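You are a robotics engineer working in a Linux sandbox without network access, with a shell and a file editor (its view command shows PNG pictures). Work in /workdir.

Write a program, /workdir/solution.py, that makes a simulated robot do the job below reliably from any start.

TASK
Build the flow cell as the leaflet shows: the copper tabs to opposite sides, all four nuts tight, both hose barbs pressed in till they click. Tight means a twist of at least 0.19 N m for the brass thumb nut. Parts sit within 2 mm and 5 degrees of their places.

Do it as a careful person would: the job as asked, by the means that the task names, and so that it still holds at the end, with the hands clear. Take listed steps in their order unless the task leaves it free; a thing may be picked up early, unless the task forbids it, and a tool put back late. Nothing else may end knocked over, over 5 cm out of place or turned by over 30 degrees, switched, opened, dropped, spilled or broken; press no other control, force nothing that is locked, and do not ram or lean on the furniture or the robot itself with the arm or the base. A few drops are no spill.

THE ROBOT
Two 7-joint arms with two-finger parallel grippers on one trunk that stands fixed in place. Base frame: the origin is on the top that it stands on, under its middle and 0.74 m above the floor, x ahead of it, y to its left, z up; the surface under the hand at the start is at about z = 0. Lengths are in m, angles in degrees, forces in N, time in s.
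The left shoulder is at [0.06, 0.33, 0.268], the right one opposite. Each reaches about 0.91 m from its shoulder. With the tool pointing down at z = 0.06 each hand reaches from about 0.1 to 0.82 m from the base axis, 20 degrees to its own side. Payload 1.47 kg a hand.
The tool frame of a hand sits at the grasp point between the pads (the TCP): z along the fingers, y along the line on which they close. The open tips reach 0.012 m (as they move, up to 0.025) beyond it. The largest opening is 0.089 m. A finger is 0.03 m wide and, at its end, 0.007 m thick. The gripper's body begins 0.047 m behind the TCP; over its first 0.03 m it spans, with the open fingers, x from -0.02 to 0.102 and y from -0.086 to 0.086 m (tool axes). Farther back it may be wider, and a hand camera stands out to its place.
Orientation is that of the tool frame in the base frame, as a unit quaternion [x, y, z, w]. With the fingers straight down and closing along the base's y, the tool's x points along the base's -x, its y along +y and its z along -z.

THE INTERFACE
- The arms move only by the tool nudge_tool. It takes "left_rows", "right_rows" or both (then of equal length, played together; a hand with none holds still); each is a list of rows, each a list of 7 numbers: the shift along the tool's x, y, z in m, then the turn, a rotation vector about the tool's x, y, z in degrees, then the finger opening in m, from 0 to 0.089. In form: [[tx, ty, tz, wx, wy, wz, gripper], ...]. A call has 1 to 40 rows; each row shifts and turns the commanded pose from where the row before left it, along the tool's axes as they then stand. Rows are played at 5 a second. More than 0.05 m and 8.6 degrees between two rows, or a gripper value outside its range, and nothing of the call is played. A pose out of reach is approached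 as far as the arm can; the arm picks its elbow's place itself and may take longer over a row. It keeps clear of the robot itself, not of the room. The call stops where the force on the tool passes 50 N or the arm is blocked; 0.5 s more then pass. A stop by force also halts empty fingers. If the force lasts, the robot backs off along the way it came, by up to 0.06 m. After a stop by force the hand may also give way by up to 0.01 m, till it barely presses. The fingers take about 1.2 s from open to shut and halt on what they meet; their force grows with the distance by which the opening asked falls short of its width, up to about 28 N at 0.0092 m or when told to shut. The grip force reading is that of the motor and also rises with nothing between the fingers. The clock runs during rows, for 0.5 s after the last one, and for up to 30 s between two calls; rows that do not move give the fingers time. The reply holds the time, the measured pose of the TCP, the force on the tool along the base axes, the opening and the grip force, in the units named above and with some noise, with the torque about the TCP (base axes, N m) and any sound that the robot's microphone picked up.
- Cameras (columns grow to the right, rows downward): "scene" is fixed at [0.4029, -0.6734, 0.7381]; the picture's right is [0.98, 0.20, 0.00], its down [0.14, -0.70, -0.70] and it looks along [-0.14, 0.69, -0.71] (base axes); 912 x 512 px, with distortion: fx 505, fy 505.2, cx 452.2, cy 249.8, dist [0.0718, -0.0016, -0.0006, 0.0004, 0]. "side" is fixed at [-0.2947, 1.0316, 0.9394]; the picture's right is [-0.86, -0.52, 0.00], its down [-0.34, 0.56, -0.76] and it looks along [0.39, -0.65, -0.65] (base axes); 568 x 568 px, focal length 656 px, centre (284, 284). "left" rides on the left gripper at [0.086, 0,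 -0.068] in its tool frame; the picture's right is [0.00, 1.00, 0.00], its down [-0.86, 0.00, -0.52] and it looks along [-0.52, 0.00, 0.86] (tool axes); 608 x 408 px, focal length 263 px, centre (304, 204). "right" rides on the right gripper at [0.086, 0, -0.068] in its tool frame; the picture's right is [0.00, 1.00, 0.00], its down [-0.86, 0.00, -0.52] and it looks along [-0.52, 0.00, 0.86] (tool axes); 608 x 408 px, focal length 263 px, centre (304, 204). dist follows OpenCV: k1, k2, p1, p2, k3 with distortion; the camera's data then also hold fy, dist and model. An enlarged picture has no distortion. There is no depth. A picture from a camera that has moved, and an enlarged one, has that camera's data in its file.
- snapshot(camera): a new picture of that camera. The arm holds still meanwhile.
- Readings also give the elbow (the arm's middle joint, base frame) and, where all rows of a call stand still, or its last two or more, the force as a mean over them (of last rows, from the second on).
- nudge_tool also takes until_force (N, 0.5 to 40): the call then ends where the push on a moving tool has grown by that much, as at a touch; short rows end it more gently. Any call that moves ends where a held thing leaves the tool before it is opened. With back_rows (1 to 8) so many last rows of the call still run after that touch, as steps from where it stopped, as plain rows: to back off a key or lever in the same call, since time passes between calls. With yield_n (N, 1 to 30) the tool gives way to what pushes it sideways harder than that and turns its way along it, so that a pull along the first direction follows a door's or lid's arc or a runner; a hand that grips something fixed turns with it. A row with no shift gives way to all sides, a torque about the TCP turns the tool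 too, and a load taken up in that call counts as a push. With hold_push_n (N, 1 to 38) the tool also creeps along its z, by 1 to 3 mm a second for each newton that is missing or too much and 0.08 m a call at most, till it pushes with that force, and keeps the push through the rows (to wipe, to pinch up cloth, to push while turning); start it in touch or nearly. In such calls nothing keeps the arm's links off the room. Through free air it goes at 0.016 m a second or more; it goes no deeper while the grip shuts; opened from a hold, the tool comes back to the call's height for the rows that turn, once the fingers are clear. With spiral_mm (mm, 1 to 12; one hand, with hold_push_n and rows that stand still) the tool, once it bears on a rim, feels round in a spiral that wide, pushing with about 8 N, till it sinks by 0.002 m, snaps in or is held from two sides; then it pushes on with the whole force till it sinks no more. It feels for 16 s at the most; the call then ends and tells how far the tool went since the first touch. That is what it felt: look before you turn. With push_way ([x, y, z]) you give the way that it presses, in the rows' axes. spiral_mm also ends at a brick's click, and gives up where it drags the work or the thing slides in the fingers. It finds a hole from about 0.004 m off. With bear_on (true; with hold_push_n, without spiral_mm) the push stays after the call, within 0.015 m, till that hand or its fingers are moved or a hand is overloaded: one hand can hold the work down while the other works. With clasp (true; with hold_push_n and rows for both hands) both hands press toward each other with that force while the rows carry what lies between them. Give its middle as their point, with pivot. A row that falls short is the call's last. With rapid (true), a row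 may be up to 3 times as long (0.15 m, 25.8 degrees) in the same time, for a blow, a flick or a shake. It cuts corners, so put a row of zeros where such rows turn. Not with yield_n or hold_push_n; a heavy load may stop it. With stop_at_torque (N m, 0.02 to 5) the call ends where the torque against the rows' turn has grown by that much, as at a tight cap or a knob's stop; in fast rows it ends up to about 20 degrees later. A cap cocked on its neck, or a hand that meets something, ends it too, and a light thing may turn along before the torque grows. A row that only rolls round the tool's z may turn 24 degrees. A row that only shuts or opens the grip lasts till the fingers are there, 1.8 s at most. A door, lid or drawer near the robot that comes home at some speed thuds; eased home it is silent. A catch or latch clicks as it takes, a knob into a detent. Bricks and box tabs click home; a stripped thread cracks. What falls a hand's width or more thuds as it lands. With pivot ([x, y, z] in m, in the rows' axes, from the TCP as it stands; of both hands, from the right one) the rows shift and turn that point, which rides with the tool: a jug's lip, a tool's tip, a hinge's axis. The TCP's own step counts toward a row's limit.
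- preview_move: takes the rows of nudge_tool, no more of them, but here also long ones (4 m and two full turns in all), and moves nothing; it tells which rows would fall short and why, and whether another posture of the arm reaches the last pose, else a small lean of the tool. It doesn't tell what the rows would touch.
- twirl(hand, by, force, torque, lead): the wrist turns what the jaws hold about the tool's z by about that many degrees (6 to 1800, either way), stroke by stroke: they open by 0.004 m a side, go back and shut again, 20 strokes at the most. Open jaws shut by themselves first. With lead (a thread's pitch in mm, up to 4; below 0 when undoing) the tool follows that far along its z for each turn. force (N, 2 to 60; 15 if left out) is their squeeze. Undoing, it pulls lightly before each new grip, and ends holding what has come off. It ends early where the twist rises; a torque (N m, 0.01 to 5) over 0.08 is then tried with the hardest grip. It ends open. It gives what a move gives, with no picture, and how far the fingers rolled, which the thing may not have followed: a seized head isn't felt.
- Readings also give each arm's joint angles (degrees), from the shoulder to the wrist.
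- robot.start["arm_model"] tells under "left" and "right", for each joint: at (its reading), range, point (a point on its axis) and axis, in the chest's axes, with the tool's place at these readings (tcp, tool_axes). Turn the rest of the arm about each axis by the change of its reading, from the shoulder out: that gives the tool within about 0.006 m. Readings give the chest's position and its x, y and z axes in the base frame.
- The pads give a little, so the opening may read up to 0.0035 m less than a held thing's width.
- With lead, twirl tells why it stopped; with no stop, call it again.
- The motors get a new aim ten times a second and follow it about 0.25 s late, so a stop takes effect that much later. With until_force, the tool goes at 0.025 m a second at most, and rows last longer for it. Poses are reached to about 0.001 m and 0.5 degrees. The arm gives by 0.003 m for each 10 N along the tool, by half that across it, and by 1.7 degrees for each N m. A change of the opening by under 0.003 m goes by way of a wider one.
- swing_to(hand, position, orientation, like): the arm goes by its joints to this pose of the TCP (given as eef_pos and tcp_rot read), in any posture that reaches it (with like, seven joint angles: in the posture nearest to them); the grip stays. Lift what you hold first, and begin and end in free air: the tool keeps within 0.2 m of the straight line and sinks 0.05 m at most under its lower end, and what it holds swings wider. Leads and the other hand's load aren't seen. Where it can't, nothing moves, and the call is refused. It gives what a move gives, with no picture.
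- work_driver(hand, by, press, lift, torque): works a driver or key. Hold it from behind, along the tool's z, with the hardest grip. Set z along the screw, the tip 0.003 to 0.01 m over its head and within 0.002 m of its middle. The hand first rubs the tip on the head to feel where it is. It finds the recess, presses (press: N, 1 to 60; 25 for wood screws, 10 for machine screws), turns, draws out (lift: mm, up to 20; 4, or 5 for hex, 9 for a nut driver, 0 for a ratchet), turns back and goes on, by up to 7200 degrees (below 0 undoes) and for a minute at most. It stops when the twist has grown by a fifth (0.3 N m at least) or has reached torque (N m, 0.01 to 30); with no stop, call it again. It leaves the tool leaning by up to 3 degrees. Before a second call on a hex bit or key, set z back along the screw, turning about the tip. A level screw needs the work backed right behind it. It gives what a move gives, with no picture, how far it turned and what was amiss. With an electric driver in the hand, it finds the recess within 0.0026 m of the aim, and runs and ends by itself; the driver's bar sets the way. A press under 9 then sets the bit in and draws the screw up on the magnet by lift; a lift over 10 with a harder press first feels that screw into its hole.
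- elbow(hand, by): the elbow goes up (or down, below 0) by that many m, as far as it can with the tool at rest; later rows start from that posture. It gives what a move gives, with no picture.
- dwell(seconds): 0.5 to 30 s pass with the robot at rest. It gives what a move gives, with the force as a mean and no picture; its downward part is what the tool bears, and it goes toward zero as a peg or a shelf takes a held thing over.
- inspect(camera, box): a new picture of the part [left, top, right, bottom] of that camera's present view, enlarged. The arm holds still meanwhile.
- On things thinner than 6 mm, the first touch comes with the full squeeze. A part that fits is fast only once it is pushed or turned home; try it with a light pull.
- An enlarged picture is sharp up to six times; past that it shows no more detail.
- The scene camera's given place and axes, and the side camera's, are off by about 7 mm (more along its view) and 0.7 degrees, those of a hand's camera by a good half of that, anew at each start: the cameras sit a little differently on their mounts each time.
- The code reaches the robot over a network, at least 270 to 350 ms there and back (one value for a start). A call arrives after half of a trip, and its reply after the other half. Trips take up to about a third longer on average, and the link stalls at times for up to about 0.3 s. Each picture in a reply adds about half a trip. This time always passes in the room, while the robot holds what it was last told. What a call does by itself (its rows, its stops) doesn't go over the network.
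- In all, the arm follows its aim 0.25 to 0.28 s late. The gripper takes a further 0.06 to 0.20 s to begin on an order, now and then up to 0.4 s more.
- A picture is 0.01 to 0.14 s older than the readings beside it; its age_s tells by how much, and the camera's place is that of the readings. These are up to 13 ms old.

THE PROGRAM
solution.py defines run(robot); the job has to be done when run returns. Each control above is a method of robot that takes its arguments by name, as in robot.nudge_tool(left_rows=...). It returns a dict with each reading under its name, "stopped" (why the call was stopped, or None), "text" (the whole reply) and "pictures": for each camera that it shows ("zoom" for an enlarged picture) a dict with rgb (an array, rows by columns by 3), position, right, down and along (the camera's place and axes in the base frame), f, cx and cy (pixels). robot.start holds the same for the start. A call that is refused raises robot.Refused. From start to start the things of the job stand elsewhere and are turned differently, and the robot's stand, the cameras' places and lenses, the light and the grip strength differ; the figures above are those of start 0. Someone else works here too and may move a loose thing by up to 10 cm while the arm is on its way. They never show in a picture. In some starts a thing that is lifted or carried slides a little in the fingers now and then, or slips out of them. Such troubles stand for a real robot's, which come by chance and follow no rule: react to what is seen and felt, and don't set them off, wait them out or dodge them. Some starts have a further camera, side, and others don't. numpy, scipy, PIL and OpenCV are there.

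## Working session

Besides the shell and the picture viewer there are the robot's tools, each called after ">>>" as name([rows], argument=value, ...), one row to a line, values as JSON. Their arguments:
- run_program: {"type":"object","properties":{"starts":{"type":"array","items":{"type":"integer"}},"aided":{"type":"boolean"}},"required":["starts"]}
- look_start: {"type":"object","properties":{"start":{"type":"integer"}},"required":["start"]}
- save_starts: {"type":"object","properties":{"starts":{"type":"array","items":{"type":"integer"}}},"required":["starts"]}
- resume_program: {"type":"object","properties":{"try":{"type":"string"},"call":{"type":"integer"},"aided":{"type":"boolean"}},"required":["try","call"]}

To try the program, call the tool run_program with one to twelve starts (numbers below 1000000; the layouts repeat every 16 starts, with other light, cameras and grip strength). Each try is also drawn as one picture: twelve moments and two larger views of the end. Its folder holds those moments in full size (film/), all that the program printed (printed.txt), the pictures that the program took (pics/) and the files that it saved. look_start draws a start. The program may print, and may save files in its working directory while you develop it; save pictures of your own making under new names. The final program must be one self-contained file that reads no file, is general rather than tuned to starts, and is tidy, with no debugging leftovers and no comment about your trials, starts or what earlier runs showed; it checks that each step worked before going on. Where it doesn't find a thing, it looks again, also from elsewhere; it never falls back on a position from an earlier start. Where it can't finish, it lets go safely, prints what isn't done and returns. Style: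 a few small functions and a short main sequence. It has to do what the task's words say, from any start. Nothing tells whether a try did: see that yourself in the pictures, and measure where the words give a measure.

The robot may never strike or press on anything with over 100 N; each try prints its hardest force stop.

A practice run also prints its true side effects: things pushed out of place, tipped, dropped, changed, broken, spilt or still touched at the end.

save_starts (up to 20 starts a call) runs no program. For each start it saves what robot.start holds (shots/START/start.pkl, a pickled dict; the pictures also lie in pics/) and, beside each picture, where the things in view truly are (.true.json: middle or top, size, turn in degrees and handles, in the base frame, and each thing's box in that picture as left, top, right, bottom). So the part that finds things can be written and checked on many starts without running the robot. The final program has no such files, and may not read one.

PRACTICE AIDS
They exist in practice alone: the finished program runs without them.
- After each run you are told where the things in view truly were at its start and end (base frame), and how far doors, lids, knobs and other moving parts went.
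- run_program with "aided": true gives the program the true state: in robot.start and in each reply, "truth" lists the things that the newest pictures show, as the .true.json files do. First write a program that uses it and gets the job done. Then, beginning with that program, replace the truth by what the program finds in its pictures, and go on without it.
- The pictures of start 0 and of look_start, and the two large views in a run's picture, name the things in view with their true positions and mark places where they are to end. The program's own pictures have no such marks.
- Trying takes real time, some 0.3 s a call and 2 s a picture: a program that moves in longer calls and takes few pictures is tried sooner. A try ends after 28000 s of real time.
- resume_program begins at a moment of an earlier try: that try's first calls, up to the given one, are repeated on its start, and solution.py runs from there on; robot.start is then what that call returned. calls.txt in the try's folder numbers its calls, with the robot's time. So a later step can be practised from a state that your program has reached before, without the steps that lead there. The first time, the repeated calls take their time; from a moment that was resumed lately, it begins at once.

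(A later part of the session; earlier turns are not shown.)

View /workdir/v/a.png

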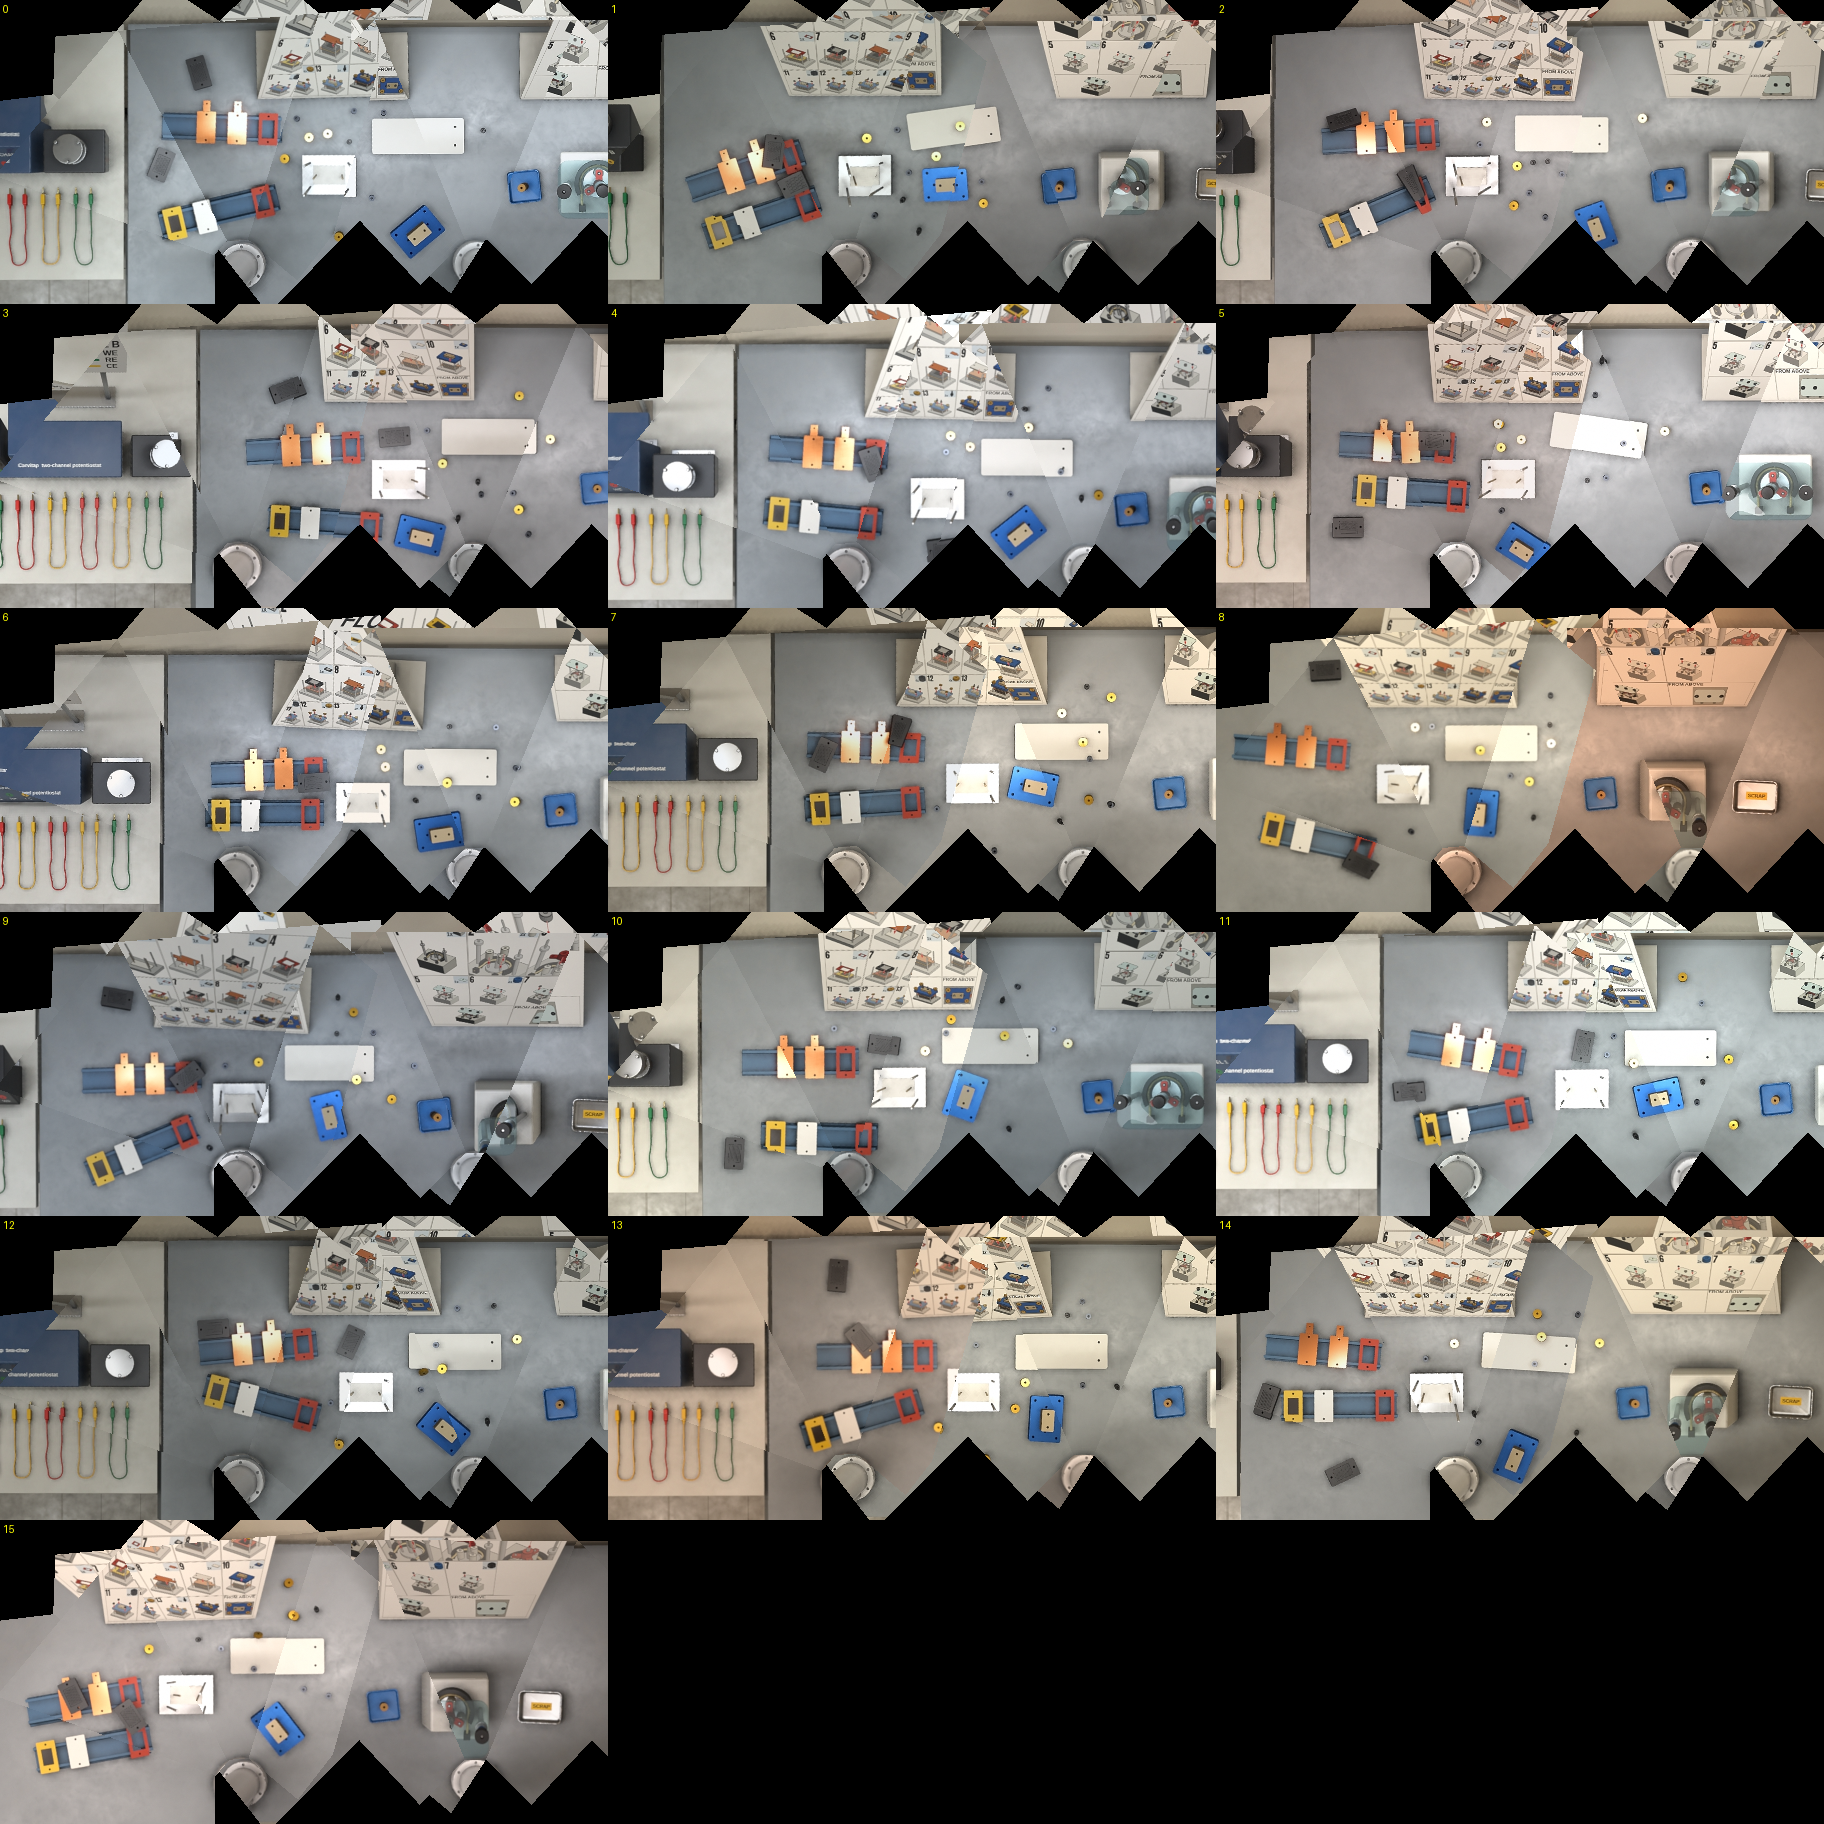

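```bash
cd /workdir; ls; wc -l src/* *.py; cat src/a_geometry.py
```

```text
ba0.py
build.py
dbg.py
dev.py
exp1.py
exp2.py
kin.py
kin0.py
lg.sh
lib0.py
mock.py
mont.py
ortho.py
pics
runs
short.sh
shots
smoke.sh
solution.py
src
start0
t.py
t2.py
t3.py
t4.py
t5.py
truth.py
v
   154 src/a_geometry.py
   138 src/b_vision.py
   195 src/c_arm.py
   170 src/d_task.py
    27 ba0.py
    10 build.py
    40 dbg.py
    13 dev.py
    99 exp1.py
    12 exp2.py
    32 kin.py
    18 kin0.py
    36 lib0.py
    24 mock.py
    14 mont.py
    21 ortho.py
   805 solution.py
    46 t.py
    16 t2.py
    32 t3.py
     8 t4.py
    15 t5.py
    17 truth.py
  1942 total
"""Builds the flow cell of the leaflet: nine plates, four washers, four nuts, two hose barbs.

Both hand cameras are calibrated on the cell's base. Every part is found by colour, measured by
fitting its outline to close pictures, measured again in the hand, put in by touch and checked.
"""
from functools import lru_cache
from itertools import product

import cv2
import numpy as np
from scipy.spatial.transform import Rotation


class Trouble(Exception):
    """A step did not work out."""


# ---------------------------------------------------------------- shapes and poses

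X, Y, Z = np.eye(3)


def mm(*rows):
    """Rounded prisms: x, y, half length, half width, corner radius, bottom, top."""
    return np.array(rows, float).reshape(-1, 7) / 1000


def disc(radius, bottom, top, x=0, y=0):
    return x, y, radius, radius, radius, bottom, top


def sheet(thickness):
    return 0, 0, 44, 26, 3, 0, thickness


def pin_holes(thickness):
    return [disc(2.9, 0, thickness, *pin) for pin in PINS]


PINS = [(35.2, 0), (-35.2, 0)]
STUDS = [(52.4, 33.2), (-52.4, -33.2), (52.4, -33.2), (-52.4, 33.2)]
PORTS = [(17, 0), (-17, 0)]
SOLIDS = {
    'base': mm((0, 0, 74.8, 54.4, 0, 0, 15.6), (0, 0, 44, 26, 0, 15.6, 19),
               *[disc(2.4, 19, 69, *pin) for pin in PINS], *[disc(3, 15.6, 94.5, *stud) for stud in STUDS]),
    'collector': mm(sheet(3), (59, 0, 15, 10, 0, 0, 3)),
    'graphite': mm(sheet(12)),
    'gasket': mm(sheet(2.5)),
    'membrane': mm(sheet(4)),
    'insulator': mm(sheet(5)),
    'end plate': mm((0, 0, 65, 45, 6, 0, 12), (0, 0, 30, 17, 3, 12, 26)),
    'washer': mm(disc(8, 0, 8)),
    'nut': mm(disc(12.8, 0, 13)),
    'barb': mm(disc(7, 9, 21), disc(2.6, 0, 9), disc(3.6, 21, 30.6), disc(2.6, 30.6, 34.5)),
}
HOLES = {
    'collector': mm(*pin_holes(3), disc(2, 0, 3, 65)),
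    'graphite': mm(*pin_holes(12)),
    'gasket': mm(*pin_holes(2.5), (0, 0, 25, 17, 0, 0, 2.5)),
    'membrane': mm(*pin_holes(4), (0, 0, 23, 15, 0, 3.5, 4)),
    'insulator': mm(*pin_holes(5)),
    'end plate': mm(*pin_holes(12), *[disc(3.7, 0, 12, *stud) for stud in STUDS], *[disc(2.7, 12, 26, *port) for port in PORTS]),
    'washer': mm(disc(3.4, 0, 8)),
    'nut': mm(disc(3.3, 0, 13)),
}
ROUND = ('washer', 'nut', 'barb')


def unit(v):
    return v / np.maximum(np.linalg.norm(v, axis=-1, keepdims=True), 1e-12)


def rot(axis, degrees):
    """Rotation matrices about the x, y or z axis."""
    angle = np.radians(np.asarray(degrees, float))
    i = 'xyz'.index(axis)
    j, k = (i + 1) % 3, (i + 2) % 3
    R = np.zeros(angle.shape + (3, 3))
    R[..., i, i] = 1
    R[..., j, j] = R[..., k, k] = np.cos(angle)
    R[..., k, j], R[..., j, k] = np.sin(angle), -np.sin(angle)
    return R


def turned(vector):
    return Rotation.from_rotvec(vector).as_matrix()


def turn_of(R):
    return Rotation.from_matrix(R).as_rotvec()


class Pose:
    """A frame: its origin p and its axes, the columns of R."""

    def __init__(self, p=(0, 0, 0), R=np.eye(3)):
        self.p, self.R = np.array(p, float), np.array(R, float)

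    def __matmul__(self, other):
        return Pose(self.out(other.p), self.R @ other.R)

    def __add__(self, shift):
        return Pose(self.p + shift, self.R)

    def inverse(self):
        return Pose(-self.p @ self.R, self.R.T)

    def out(self, points):
        return np.asarray(points) @ self.R.T + self.p

    def into(self, points):
        return (points - self.p) @ self.R

    def nudged(self, twist):
        return Pose(self.p + twist[:3], turned(twist[3:]) @ self.R)

    @property
    def yaw(self):
        return np.degrees(np.arctan2(self.R[1, 0], self.R[0, 0]))

    @property
    def tilt(self):
        return np.degrees(np.arccos(min(1, abs(self.R[2, 2]))))


def apart(a, b):
    """The level distance of two poses."""
    return np.linalg.norm((a.p - b.p)[:2])


def distance(prisms, points):
    """The signed distance from points to the nearest of some prisms."""
    x, y, a, b, r, bottom, top = prisms.T
    u, v = np.abs(points[..., :1] - x) - a + r, np.abs(points[..., 1:2] - y) - b + r
    side = np.hypot(np.maximum(u, 0), np.maximum(v, 0)) + np.minimum(np.maximum(u, v), 0) - r
    rise = np.maximum(bottom - points[..., 2:], points[..., 2:] - top)
    return (np.hypot(np.maximum(side, 0), np.maximum(rise, 0)) + np.minimum(np.maximum(side, rise), 0)).min(-1)


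@lru_cache(None)
def rim(prism):
    """Points round a prism's outline with their outward normals."""
    x, y, a, b, r = prism[:5]
    points, normals = [], []
    for k, (sx, sy) in enumerate(((1, 1), (-1, 1), (-1, -1), (1, -1))):
        corner = np.array([x + sx * (a - r), y + sy * (b - r), 0])
        for angle in 90 * (k + np.linspace(0, 1, 2 * int(3 + r * 300) + 1)[1::2]) if r else ():
            normals.append(rot('z', angle) @ X)
            points.append(corner + r * normals[-1])
        normal, length = rot('z', 90 * k + 90) @ X, 2 * ((a, b)[k % 2] - r)
        for s in np.linspace(0, length, 2 * int(length / .0025) + 1)[1::2]:
            normals.append(normal)
            points.append(corner + r * normal + s * np.cross(Z, normal))
    return np.array(points), np.array(normals)
```

```bash
cd /workdir; cat src/b_vision.py
```

```text
# ---------------------------------------------------------------- pictures

class Lens:
    """What is known of a hand's camera: how it really sits, and the bench top's colour in it."""

    def __init__(self):
        self.error, self.bench = Pose(), np.full(3, 150.)


class View:
    """A picture of a hand's camera, with the finger frames that may hide things in it."""

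    def __init__(self, picture, lens, fingers=()):
        axes = Rotation.from_matrix(np.c_[picture['right'], picture['down'], picture['along']]).as_matrix()
        self.told, self.lens, self.fingers = Pose(picture['position'], axes), lens, fingers
        self.f, self.centre = picture['f'], np.array([picture['cx'], picture['cy']]) - .5
        self.rgb = picture['rgb']

    @property
    def camera(self):
        return self.told @ self.lens.error

    def project(self, points):
        q = self.camera.into(points)
        return self.f * q[..., :2] / np.maximum(q[..., 2:], 1e-3) + self.centre

    def inside(self, uv, margin=2):
        return np.all((uv > margin) & (uv < np.array(self.rgb.shape[1::-1]) - 1 - margin), -1)

    def shades(self):
        return cv2.GaussianBlur(np.log(self.rgb.astype(np.float32) + 25), (0, 0), .7)


def sample(image, uv):
    uv = uv.astype(np.float32)
    return cv2.remap(image, uv[..., 0], uv[..., 1], cv2.INTER_LINEAR, borderMode=cv2.BORDER_REPLICATE)


def contour(kind, eye):
    """The edges of a shape as seen from eye: points, tangents, outward normals, and if they are skyline."""
    edges = []
    for prism in SOLIDS[kind]:
        points, normals = rim(tuple(prism))
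        tangents, faces = np.cross(Z, normals), np.sum((eye - points) * normals, 1) > 0
        edges += [(points + prism[6] * Z, tangents, normals, ~faces),
                  (points[faces] + prism[5] * Z, tangents[faces], normals[faces], faces[faces])]
        heights = np.linspace(prism[5], prism[6], 2 * int((prism[6] - prism[5]) / .002) + 1)[1::2, None] * Z
        for i in np.flatnonzero(faces != np.roll(faces, 1)) if prism[4] == prism[2] else ():
            normal, ones = unit(normals[i] + normals[i - 1]), np.ones((len(heights), 1))
            edges.append((prism[:2] @ [X, Y] + prism[4] * normal + heights, ones * Z, ones * normal, ones[:, 0] > 0))
    for prism in HOLES.get(kind, ()):
        points, normals = rim(tuple(prism))
        edges.append((points + prism[6] * Z, np.cross(Z, normals), -normals, np.zeros(len(points), bool)))
    return [np.concatenate(column) for column in zip(*edges)]


def hidden(points, eye, prisms):
    """Which points lie behind some prisms."""
    steps = np.r_[.001, .002:.02:.002, .02:.11:.004][:, None]
    return distance(prisms, points[:, None] + unit(eye - points)[:, None] * steps).min(1) < -.0002


def visible_edges(kind, pose, view, covers=()):
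    """The edges of a thing that a view shows, in the thing's frame."""
    eye = view.camera.p
    edges = contour(kind, pose.into(eye))
    world = pose.out(edges[0])
    seen = view.inside(view.project(world)) & ~hidden(edges[0], pose.into(eye), SOLIDS[kind])
    for frame, prisms in (*view.fingers, *covers):
        seen &= ~hidden(frame.into(world), frame.into(eye), prisms)
    return [column[seen] for column in edges]


def edge_offsets(view, image, pose, edges, reach):
    """How far (m) the picture's edges lie from the given ones, their strength, and how a shift shows."""
    points = pose.out(edges[0])
    uv, q = view.project(points), view.camera.into(points)
    across = unit(view.project(pose.out(edges[0] + 1e-4 * edges[1])) - uv)[:, ::-1] * [1, -1]
    across *= np.sign(np.sum((view.project(pose.out(edges[0] + 1e-4 * edges[2])) - uv) * across, 1))[:, None]
    pixel = q[:, 2] / view.f
    span = max(reach / np.median(pixel), 1.5)
    steps = np.arange(-np.ceil(span) - 2, np.ceil(span) + 3)
    profile = sample(image, uv[:, None] + across[:, None] * steps[:, None])
    slope = profile[:, :-2] - profile[:, 2:]
    slope = np.linalg.norm(slope, axis=2) if image.ndim == 3 else np.maximum(slope, 0)
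    before, middle, after = slope[:, :-2], slope[:, 1:-1], slope[:, 2:]
    peaks = np.sqrt(middle) * (middle > before) * (middle >= after) * np.exp(-.7 * (steps[2:-2] / span) ** 2)
    best = np.arange(len(uv)), peaks.argmax(1)
    fine = .5 * (after - before)[best] / np.maximum((2 * middle - before - after)[best], 1e-6)
    strength = np.where(peaks[best] > 0, middle[best], 0)
    pull = np.c_[across, -np.sum(across * q[:, :2], 1) / q[:, 2]]
    return (steps[2:-2][best[1]] + np.clip(fine, -1, 1)) * pixel, strength, pull, pixel


FREE = np.array([.05, .05, .05, .5, .5, .5])
FLAT = np.array([.05, .05, 1e-5, 1e-5, 1e-5, .5])
FINE = (.002, .0015, .001, .001, .0006, .0006, .0005)


def fit(kind, pose, views, give=FREE, reaches=FINE, images=None, covers=(), lens=None):
    """Fits a shape's edges to views; gives its pose and the share of edges that were met.

    give tells how far each of the six freedoms may stray. With images, the skyline is fitted to
    these likeness maps instead. With lens, the error of that camera's mount is fitted too.
    """
    start, share = pose, 0
    shown = images or [view.shades() for view in views]
    edges = [visible_edges(kind, pose, view, covers) for view in views]
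    edges = [[column[e[3]] for column in e] if images else e for e in edges]
    prior = 1 / np.r_[give, np.repeat((.005, .01) if lens else (1e-6, 1e-6), 3)] ** 2
    for reach in reaches:
        rows = []
        for view, image, edge in zip(views, shown, edges):
            if len(edge[0]):
                offset, strength, pull, pixel = edge_offsets(view, image, pose, edge, reach)
                points, camera = pose.out(edge[0]), view.camera
                push = pull @ camera.R.T
                rows.append(np.c_[offset, strength, pixel, push, np.cross(points - pose.p, push),
                                  -pull, -np.cross(camera.into(points), pull)])
        if not rows:
            return pose, 0
        offset, strength, pixel, jacobian = np.split(np.concatenate(rows), [1, 2, 3], 1)
        offset, strength, pixel = offset[:, 0], strength[:, 0], pixel[:, 0]
        error = lens.error if lens else Pose()
        drift = np.r_[pose.p - start.p, turn_of(pose.R @ start.R.T), error.p, turn_of(error.R)]
        step = np.zeros(12)
        for scale in (reach, reach / 2, reach / 4, reach / 4):
            scale = np.maximum(scale, .5 * pixel)
            weight = np.minimum(strength / .15, 1) / (1 + ((offset - jacobian @ step) / scale) ** 2) ** 2 / (3 * scale) ** 2
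            weighted = jacobian.T * weight
            step = np.linalg.solve(weighted @ jacobian + np.diag(prior), weighted @ offset - prior * drift)
        pose = pose.nudged(step[:6])
        if lens:
            lens.error = lens.error @ Pose(step[6:9], turned(step[9:]))
        share = np.mean((np.abs(offset) < np.maximum(.0004, pixel)) & (strength > .06))
    return pose, share
```

```bash
cd /workdir; cat src/c_arm.py
```

```text
# ---------------------------------------------------------------- arms

UPPER_ARM, FOREARM, WRIST = np.array([(.0525, 0, .293), (.3425, 0, .0775), (.076, 0, -.247)])
OPEN = .089


def down(yaw, lean=0):
    """The tool pointing down, its camera looking toward yaw, leaning about the line on which it closes."""
    return rot('z', yaw) @ np.diag([-1., 1, -1]) @ rot('y', lean)


def wrap(degrees):
    return (degrees + 180) % 360 - 180


def tip(width):
    """How far the finger tips reach beyond the TCP."""
    return np.sqrt(.055 ** 2 - (width / 2 - .009) ** 2) - .03


def fingers(width):
    """The fingers as prisms in the tool frame."""
    half, end = 500 * width, 1000 * tip(width)
    parts = ((3.5, 3.5, end - 10, end), (5.5, 5.5, end - 26, end - 10), (12, 14, -47, end - 26))
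    return mm(*[(0, side * (half + y), 15, b, 0, low, high) for side in (1, -1) for y, b, low, high in parts])


def gripper(width):
    """The fingers, the gripper's body, the camera and the wrist."""
    return np.r_[fingers(width), mm((0, 0, 20, 86, 0, -80, -47), (85, 0, 17, 47, 0, -100, -50),
                                    (30, 0, 68, 45, 20, -140, -72), disc(45, -290, -140))]


def inverse_kinematics(pose):
    """The postures of a right arm with its shoulder at the origin that reach a pose, and their elbows."""
    roll = np.tile(np.arange(-174, 175, 3.), 2)
    side = np.repeat([1, -1], len(roll) // 2)
    hand = pose.R @ np.diag([1., -1, -1]) @ rot('z', roll)
    wrist, axis = pose.p - hand @ WRIST, hand[:, :, 1]
    a, b = np.linalg.norm(UPPER_ARM), np.linalg.norm(FOREARM)
    with np.errstate(invalid='ignore'):
        bend = np.arccos((np.sum(wrist ** 2, 1) - a * a - b * b) / (2 * a * b))
        bend = 90 + np.degrees(bend - np.arctan2(*UPPER_ARM[::-2]) + np.arctan2(*FOREARM[::-2]))
        span = rot('y', 90 - bend) @ UPPER_ARM + FOREARM
        flat = wrist - axis * np.sum(wrist * axis, 1)[:, None]
        cosine = span[:, :1] / np.linalg.norm(flat, axis=1)[:, None]
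        along = unit(flat) * cosine + np.cross(axis, unit(flat)) * side[:, None] * np.sqrt(1 - cosine ** 2)
        up = (wrist - along * span[:, :1]) / span[:, 2:]
        fore = np.stack([along, np.cross(up, along), up], -1)
        upper, M = fore @ rot('y', 90 - bend), fore.transpose(0, 2, 1) @ hand
        angles = np.degrees([np.arctan2(upper[:, 1, 2], upper[:, 0, 2]), np.arccos(np.clip(upper[:, 2, 2], -1, 1)),
                             np.arctan2(upper[:, 2, 1], -upper[:, 2, 0]), np.radians(bend),
                             np.arctan2(M[:, 2, 1], M[:, 1, 1]), np.arctan2(M[:, 0, 2], M[:, 0, 0]) + np.pi / 2,
                             np.radians(roll)]).T
        angles = np.r_[angles, angles * [1, -1, 1, 1, 1, 1, 1] + [180, 0, 180, 0, 0, 0, 0]]
        return wrap(angles), np.tile(upper @ UPPER_ARM, (2, 1))


class Hand:
    """One arm with its gripper and its camera."""

    def __init__(self, robot, name):
        self.robot, self.name, self.lens = robot, name, Lens()
        model, self.picture = robot.start['arm_model'][name], robot.start['pictures'][name]
        self.shoulder = np.add(robot.start['chest position'], model['point'][0])
        self.limits = np.array(model['range']).T
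        self.side = 1 if name == 'left' else -1
        self.read(robot.start)
        self.aim, self.grip = self.pose, min(self.width, OPEN)
        self.mount = self.pose.inverse() @ View(self.picture, self.lens).told

    def read(self, reply):
        own = {key.split('_', 1)[1]: value for key, value in reply.items() if key.startswith(self.name + '_')}
        self.pose = Pose(own['eef_pos'], Rotation.from_quat(own['tcp_rot']).as_matrix())
        self.joints, self.elbow = np.array(own['joint angles']), np.array(own['elbow'])
        self.width, self.force = own['gripper_width'], np.array(own['ft_force'])

    def call(self, control, aim=None, **arguments):
        """Uses a control that moves the arm, and keeps track of the pose that the arm was told."""
        try:
            reply = getattr(self.robot, control)(**arguments)
        except self.robot.Refused as refusal:
            raise Trouble(f'{control} was refused: {refusal}')
        self.read(reply)
        if aim is None or reply['stopped']:
            aim = self.pose
        self.aim = aim.nudged(.35 * np.r_[self.pose.p - aim.p, turn_of(self.pose.R @ aim.R.T)])
        return reply

    def postures(self, pose):
        """The postures that reach a pose, the easiest first, and how awkward they are."""
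        angles, elbows = inverse_kinematics(pose + -self.shoulder)
        angles[:, ::2] *= -self.side
        with np.errstate(invalid='ignore'):
            margins = np.minimum(angles - self.limits[0], self.limits[1] - angles)
            fine = (margins.min(1) > 3) & (angles[:, 3] < 154) & (elbows[:, 2] > -.02)
        angles, margins, elbows = angles[fine], margins[fine], elbows[fine]
        cost = np.sum(np.maximum(1 - margins / 25, 0) ** 2, 1) * 3 + (.3 - elbows[:, 2]) * 3
        cost += np.abs(angles[:, 4]) / 90 + np.abs(angles[:, 2]) / 200
        return angles[np.argsort(cost)], np.sort(cost)

    def strain(self, *poses):
        """How awkward the hardest of some poses is."""
        return max(min(self.postures(pose)[1], default=np.inf) for pose in poses)

    def rows(self, path, step, turn=8.5):
        """The rows that lead along a path, each with the pose that it ends in."""
        rows, at = [], self.aim
        for goal in path:
            shift, angle = goal.p - at.p, turn_of(at.R.T @ goal.R)
            count = int(max(np.linalg.norm(shift) / step, np.degrees(np.linalg.norm(angle)) / turn) + 1)
            for _ in range(count):
                row = [*(shift @ at.R / count).tolist(), *np.degrees(angle / count).tolist(), self.grip]
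                at = Pose(at.p + shift / count, at.R @ turned(angle / count))
                rows.append((row, at))
        return rows

    def can(self, *path):
        """If the arm gets along a path from where it stands."""
        text = self.robot.preview_move(**{self.name + '_rows': [row for row, _ in self.rows(path, 1, 170)]})['text']
        note('preview', text[:400]) if 'every row is in reach' not in text else None  #D
        return 'every row is in reach' in text

    def move(self, *path, step=.045, **options):
        """Goes straight from pose to pose; tells why it stopped, if it did."""
        rows = self.rows([*path, path[-1]], step)
        for first in range(0, len(rows), 40):
            batch, poses = zip(*rows[first:first + 40])
            reply = self.call('nudge_tool', poses[-1], **{self.name + '_rows': list(batch)}, **options)
            if reply['stopped']:
                return reply['stopped']

    def shift(self, *path, step=.045):
        """A move through free air, which nothing should stop."""
        stopped = self.move(*path, step=step)
        if stopped:
            raise Trouble(f'the {self.name} hand was {stopped}')

        self.grip = float(np.clip(opening, 0, OPEN))
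        self.call('nudge_tool', self.aim, **{self.name + '_rows': [[0] * 6 + [self.grip]] * 2})

    def swing(self, pose, posture):
        """Changes the arm's posture on the way to a pose, in stages so that the tool strays little."""
        joints, route = self.joints, self.route(pose, 0)
        stages = int(np.abs(posture - joints).max() / 70) + 1
        for stage in range(1, stages + 1):
            goal = route[(len(route) - 1) * stage // stages]
            like = joints + (posture - joints) * stage / stages
            self.call('swing_to', goal, hand=self.name, position=goal.p.tolist(), like=like.tolist(),
                      orientation=Rotation.from_matrix(goal.R).as_quat().tolist())

    def bearing(self, pose):
        return np.degrees(np.arctan2(*(pose.p - self.shoulder)[1::-1]))

    def route(self, goal, height):
        """A way to goal at some height: round the arm's column, the wrist turning the way that it has room."""
        start = self.aim
        ends = [Pose([*pose.p[:2], max(pose.p[2], height)], pose.R) for pose in (start, goal)]
        sweep = self.bearing(goal) - self.bearing(start)
        spin = wrap(goal.yaw - start.yaw) + np.array([0, 360, -360])
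        spin = spin[np.argmin(np.abs(self.joints[6] + self.side * (spin - sweep)))]
        lean = turn_of(start.R.T @ rot('z', -spin) @ goal.R)
        least = min(.27, *[np.linalg.norm((end.p - self.shoulder)[:2]) for end in ends])
        path = []
        for s in np.linspace(0, 1, 2 + int(max(apart(start, goal) / .04, np.hypot(spin, np.degrees(np.linalg.norm(lean))) / 8))):
            p = ends[0].p * (1 - s) + ends[1].p * s
            out = (p - self.shoulder) * [1, 1, 0]
            p += unit(out) * max(least - np.linalg.norm(out), 0)
            path.append(Pose(p, rot('z', spin * s) @ start.R @ turned(lean * s)))
        return path + [goal]

    def tucked(self, pose):
        """A pose drawn up and in toward the arm's column, where the arm has room to swing."""
        out = (pose.p - self.shoulder) * [1, 1, 0]
        return Pose(self.shoulder + unit(out) * np.clip(np.linalg.norm(out), .23, .34) - .02 * Z, pose.R)

    def facing(self, target, yaw, slant, reach):
        """The tool pose whose camera sees target toward yaw, slant degrees from straight down."""
        R = down(yaw, np.degrees(np.arccos(self.mount.R[2, 2])) - slant)
        return Pose(target - R @ self.mount.out(reach * Z), R)

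    def look(self, points=None):
        """Takes a picture, enlarged round some points if they are given."""
        if points is None:
            picture = self.robot.snapshot(camera=self.name)['pictures'][self.name]
        else:
            frame = View(self.picture, self.lens)
            frame.told = self.pose @ self.mount
            uv, size = frame.project(points), np.array(frame.rgb.shape[1::-1])
            half = size / 2 * np.clip(np.max((np.ptp(uv, axis=0) + 30) / size), 1 / 5, 1)
            middle = np.clip((uv.min(0) + uv.max(0)) / 2, half, size - half)
            box = np.r_[middle - half, middle + half].tolist()
            picture = self.robot.inspect(camera=self.name, box=box)['pictures']['zoom']
        return View(picture, self.lens, [(self.pose, fingers(self.width))])
```

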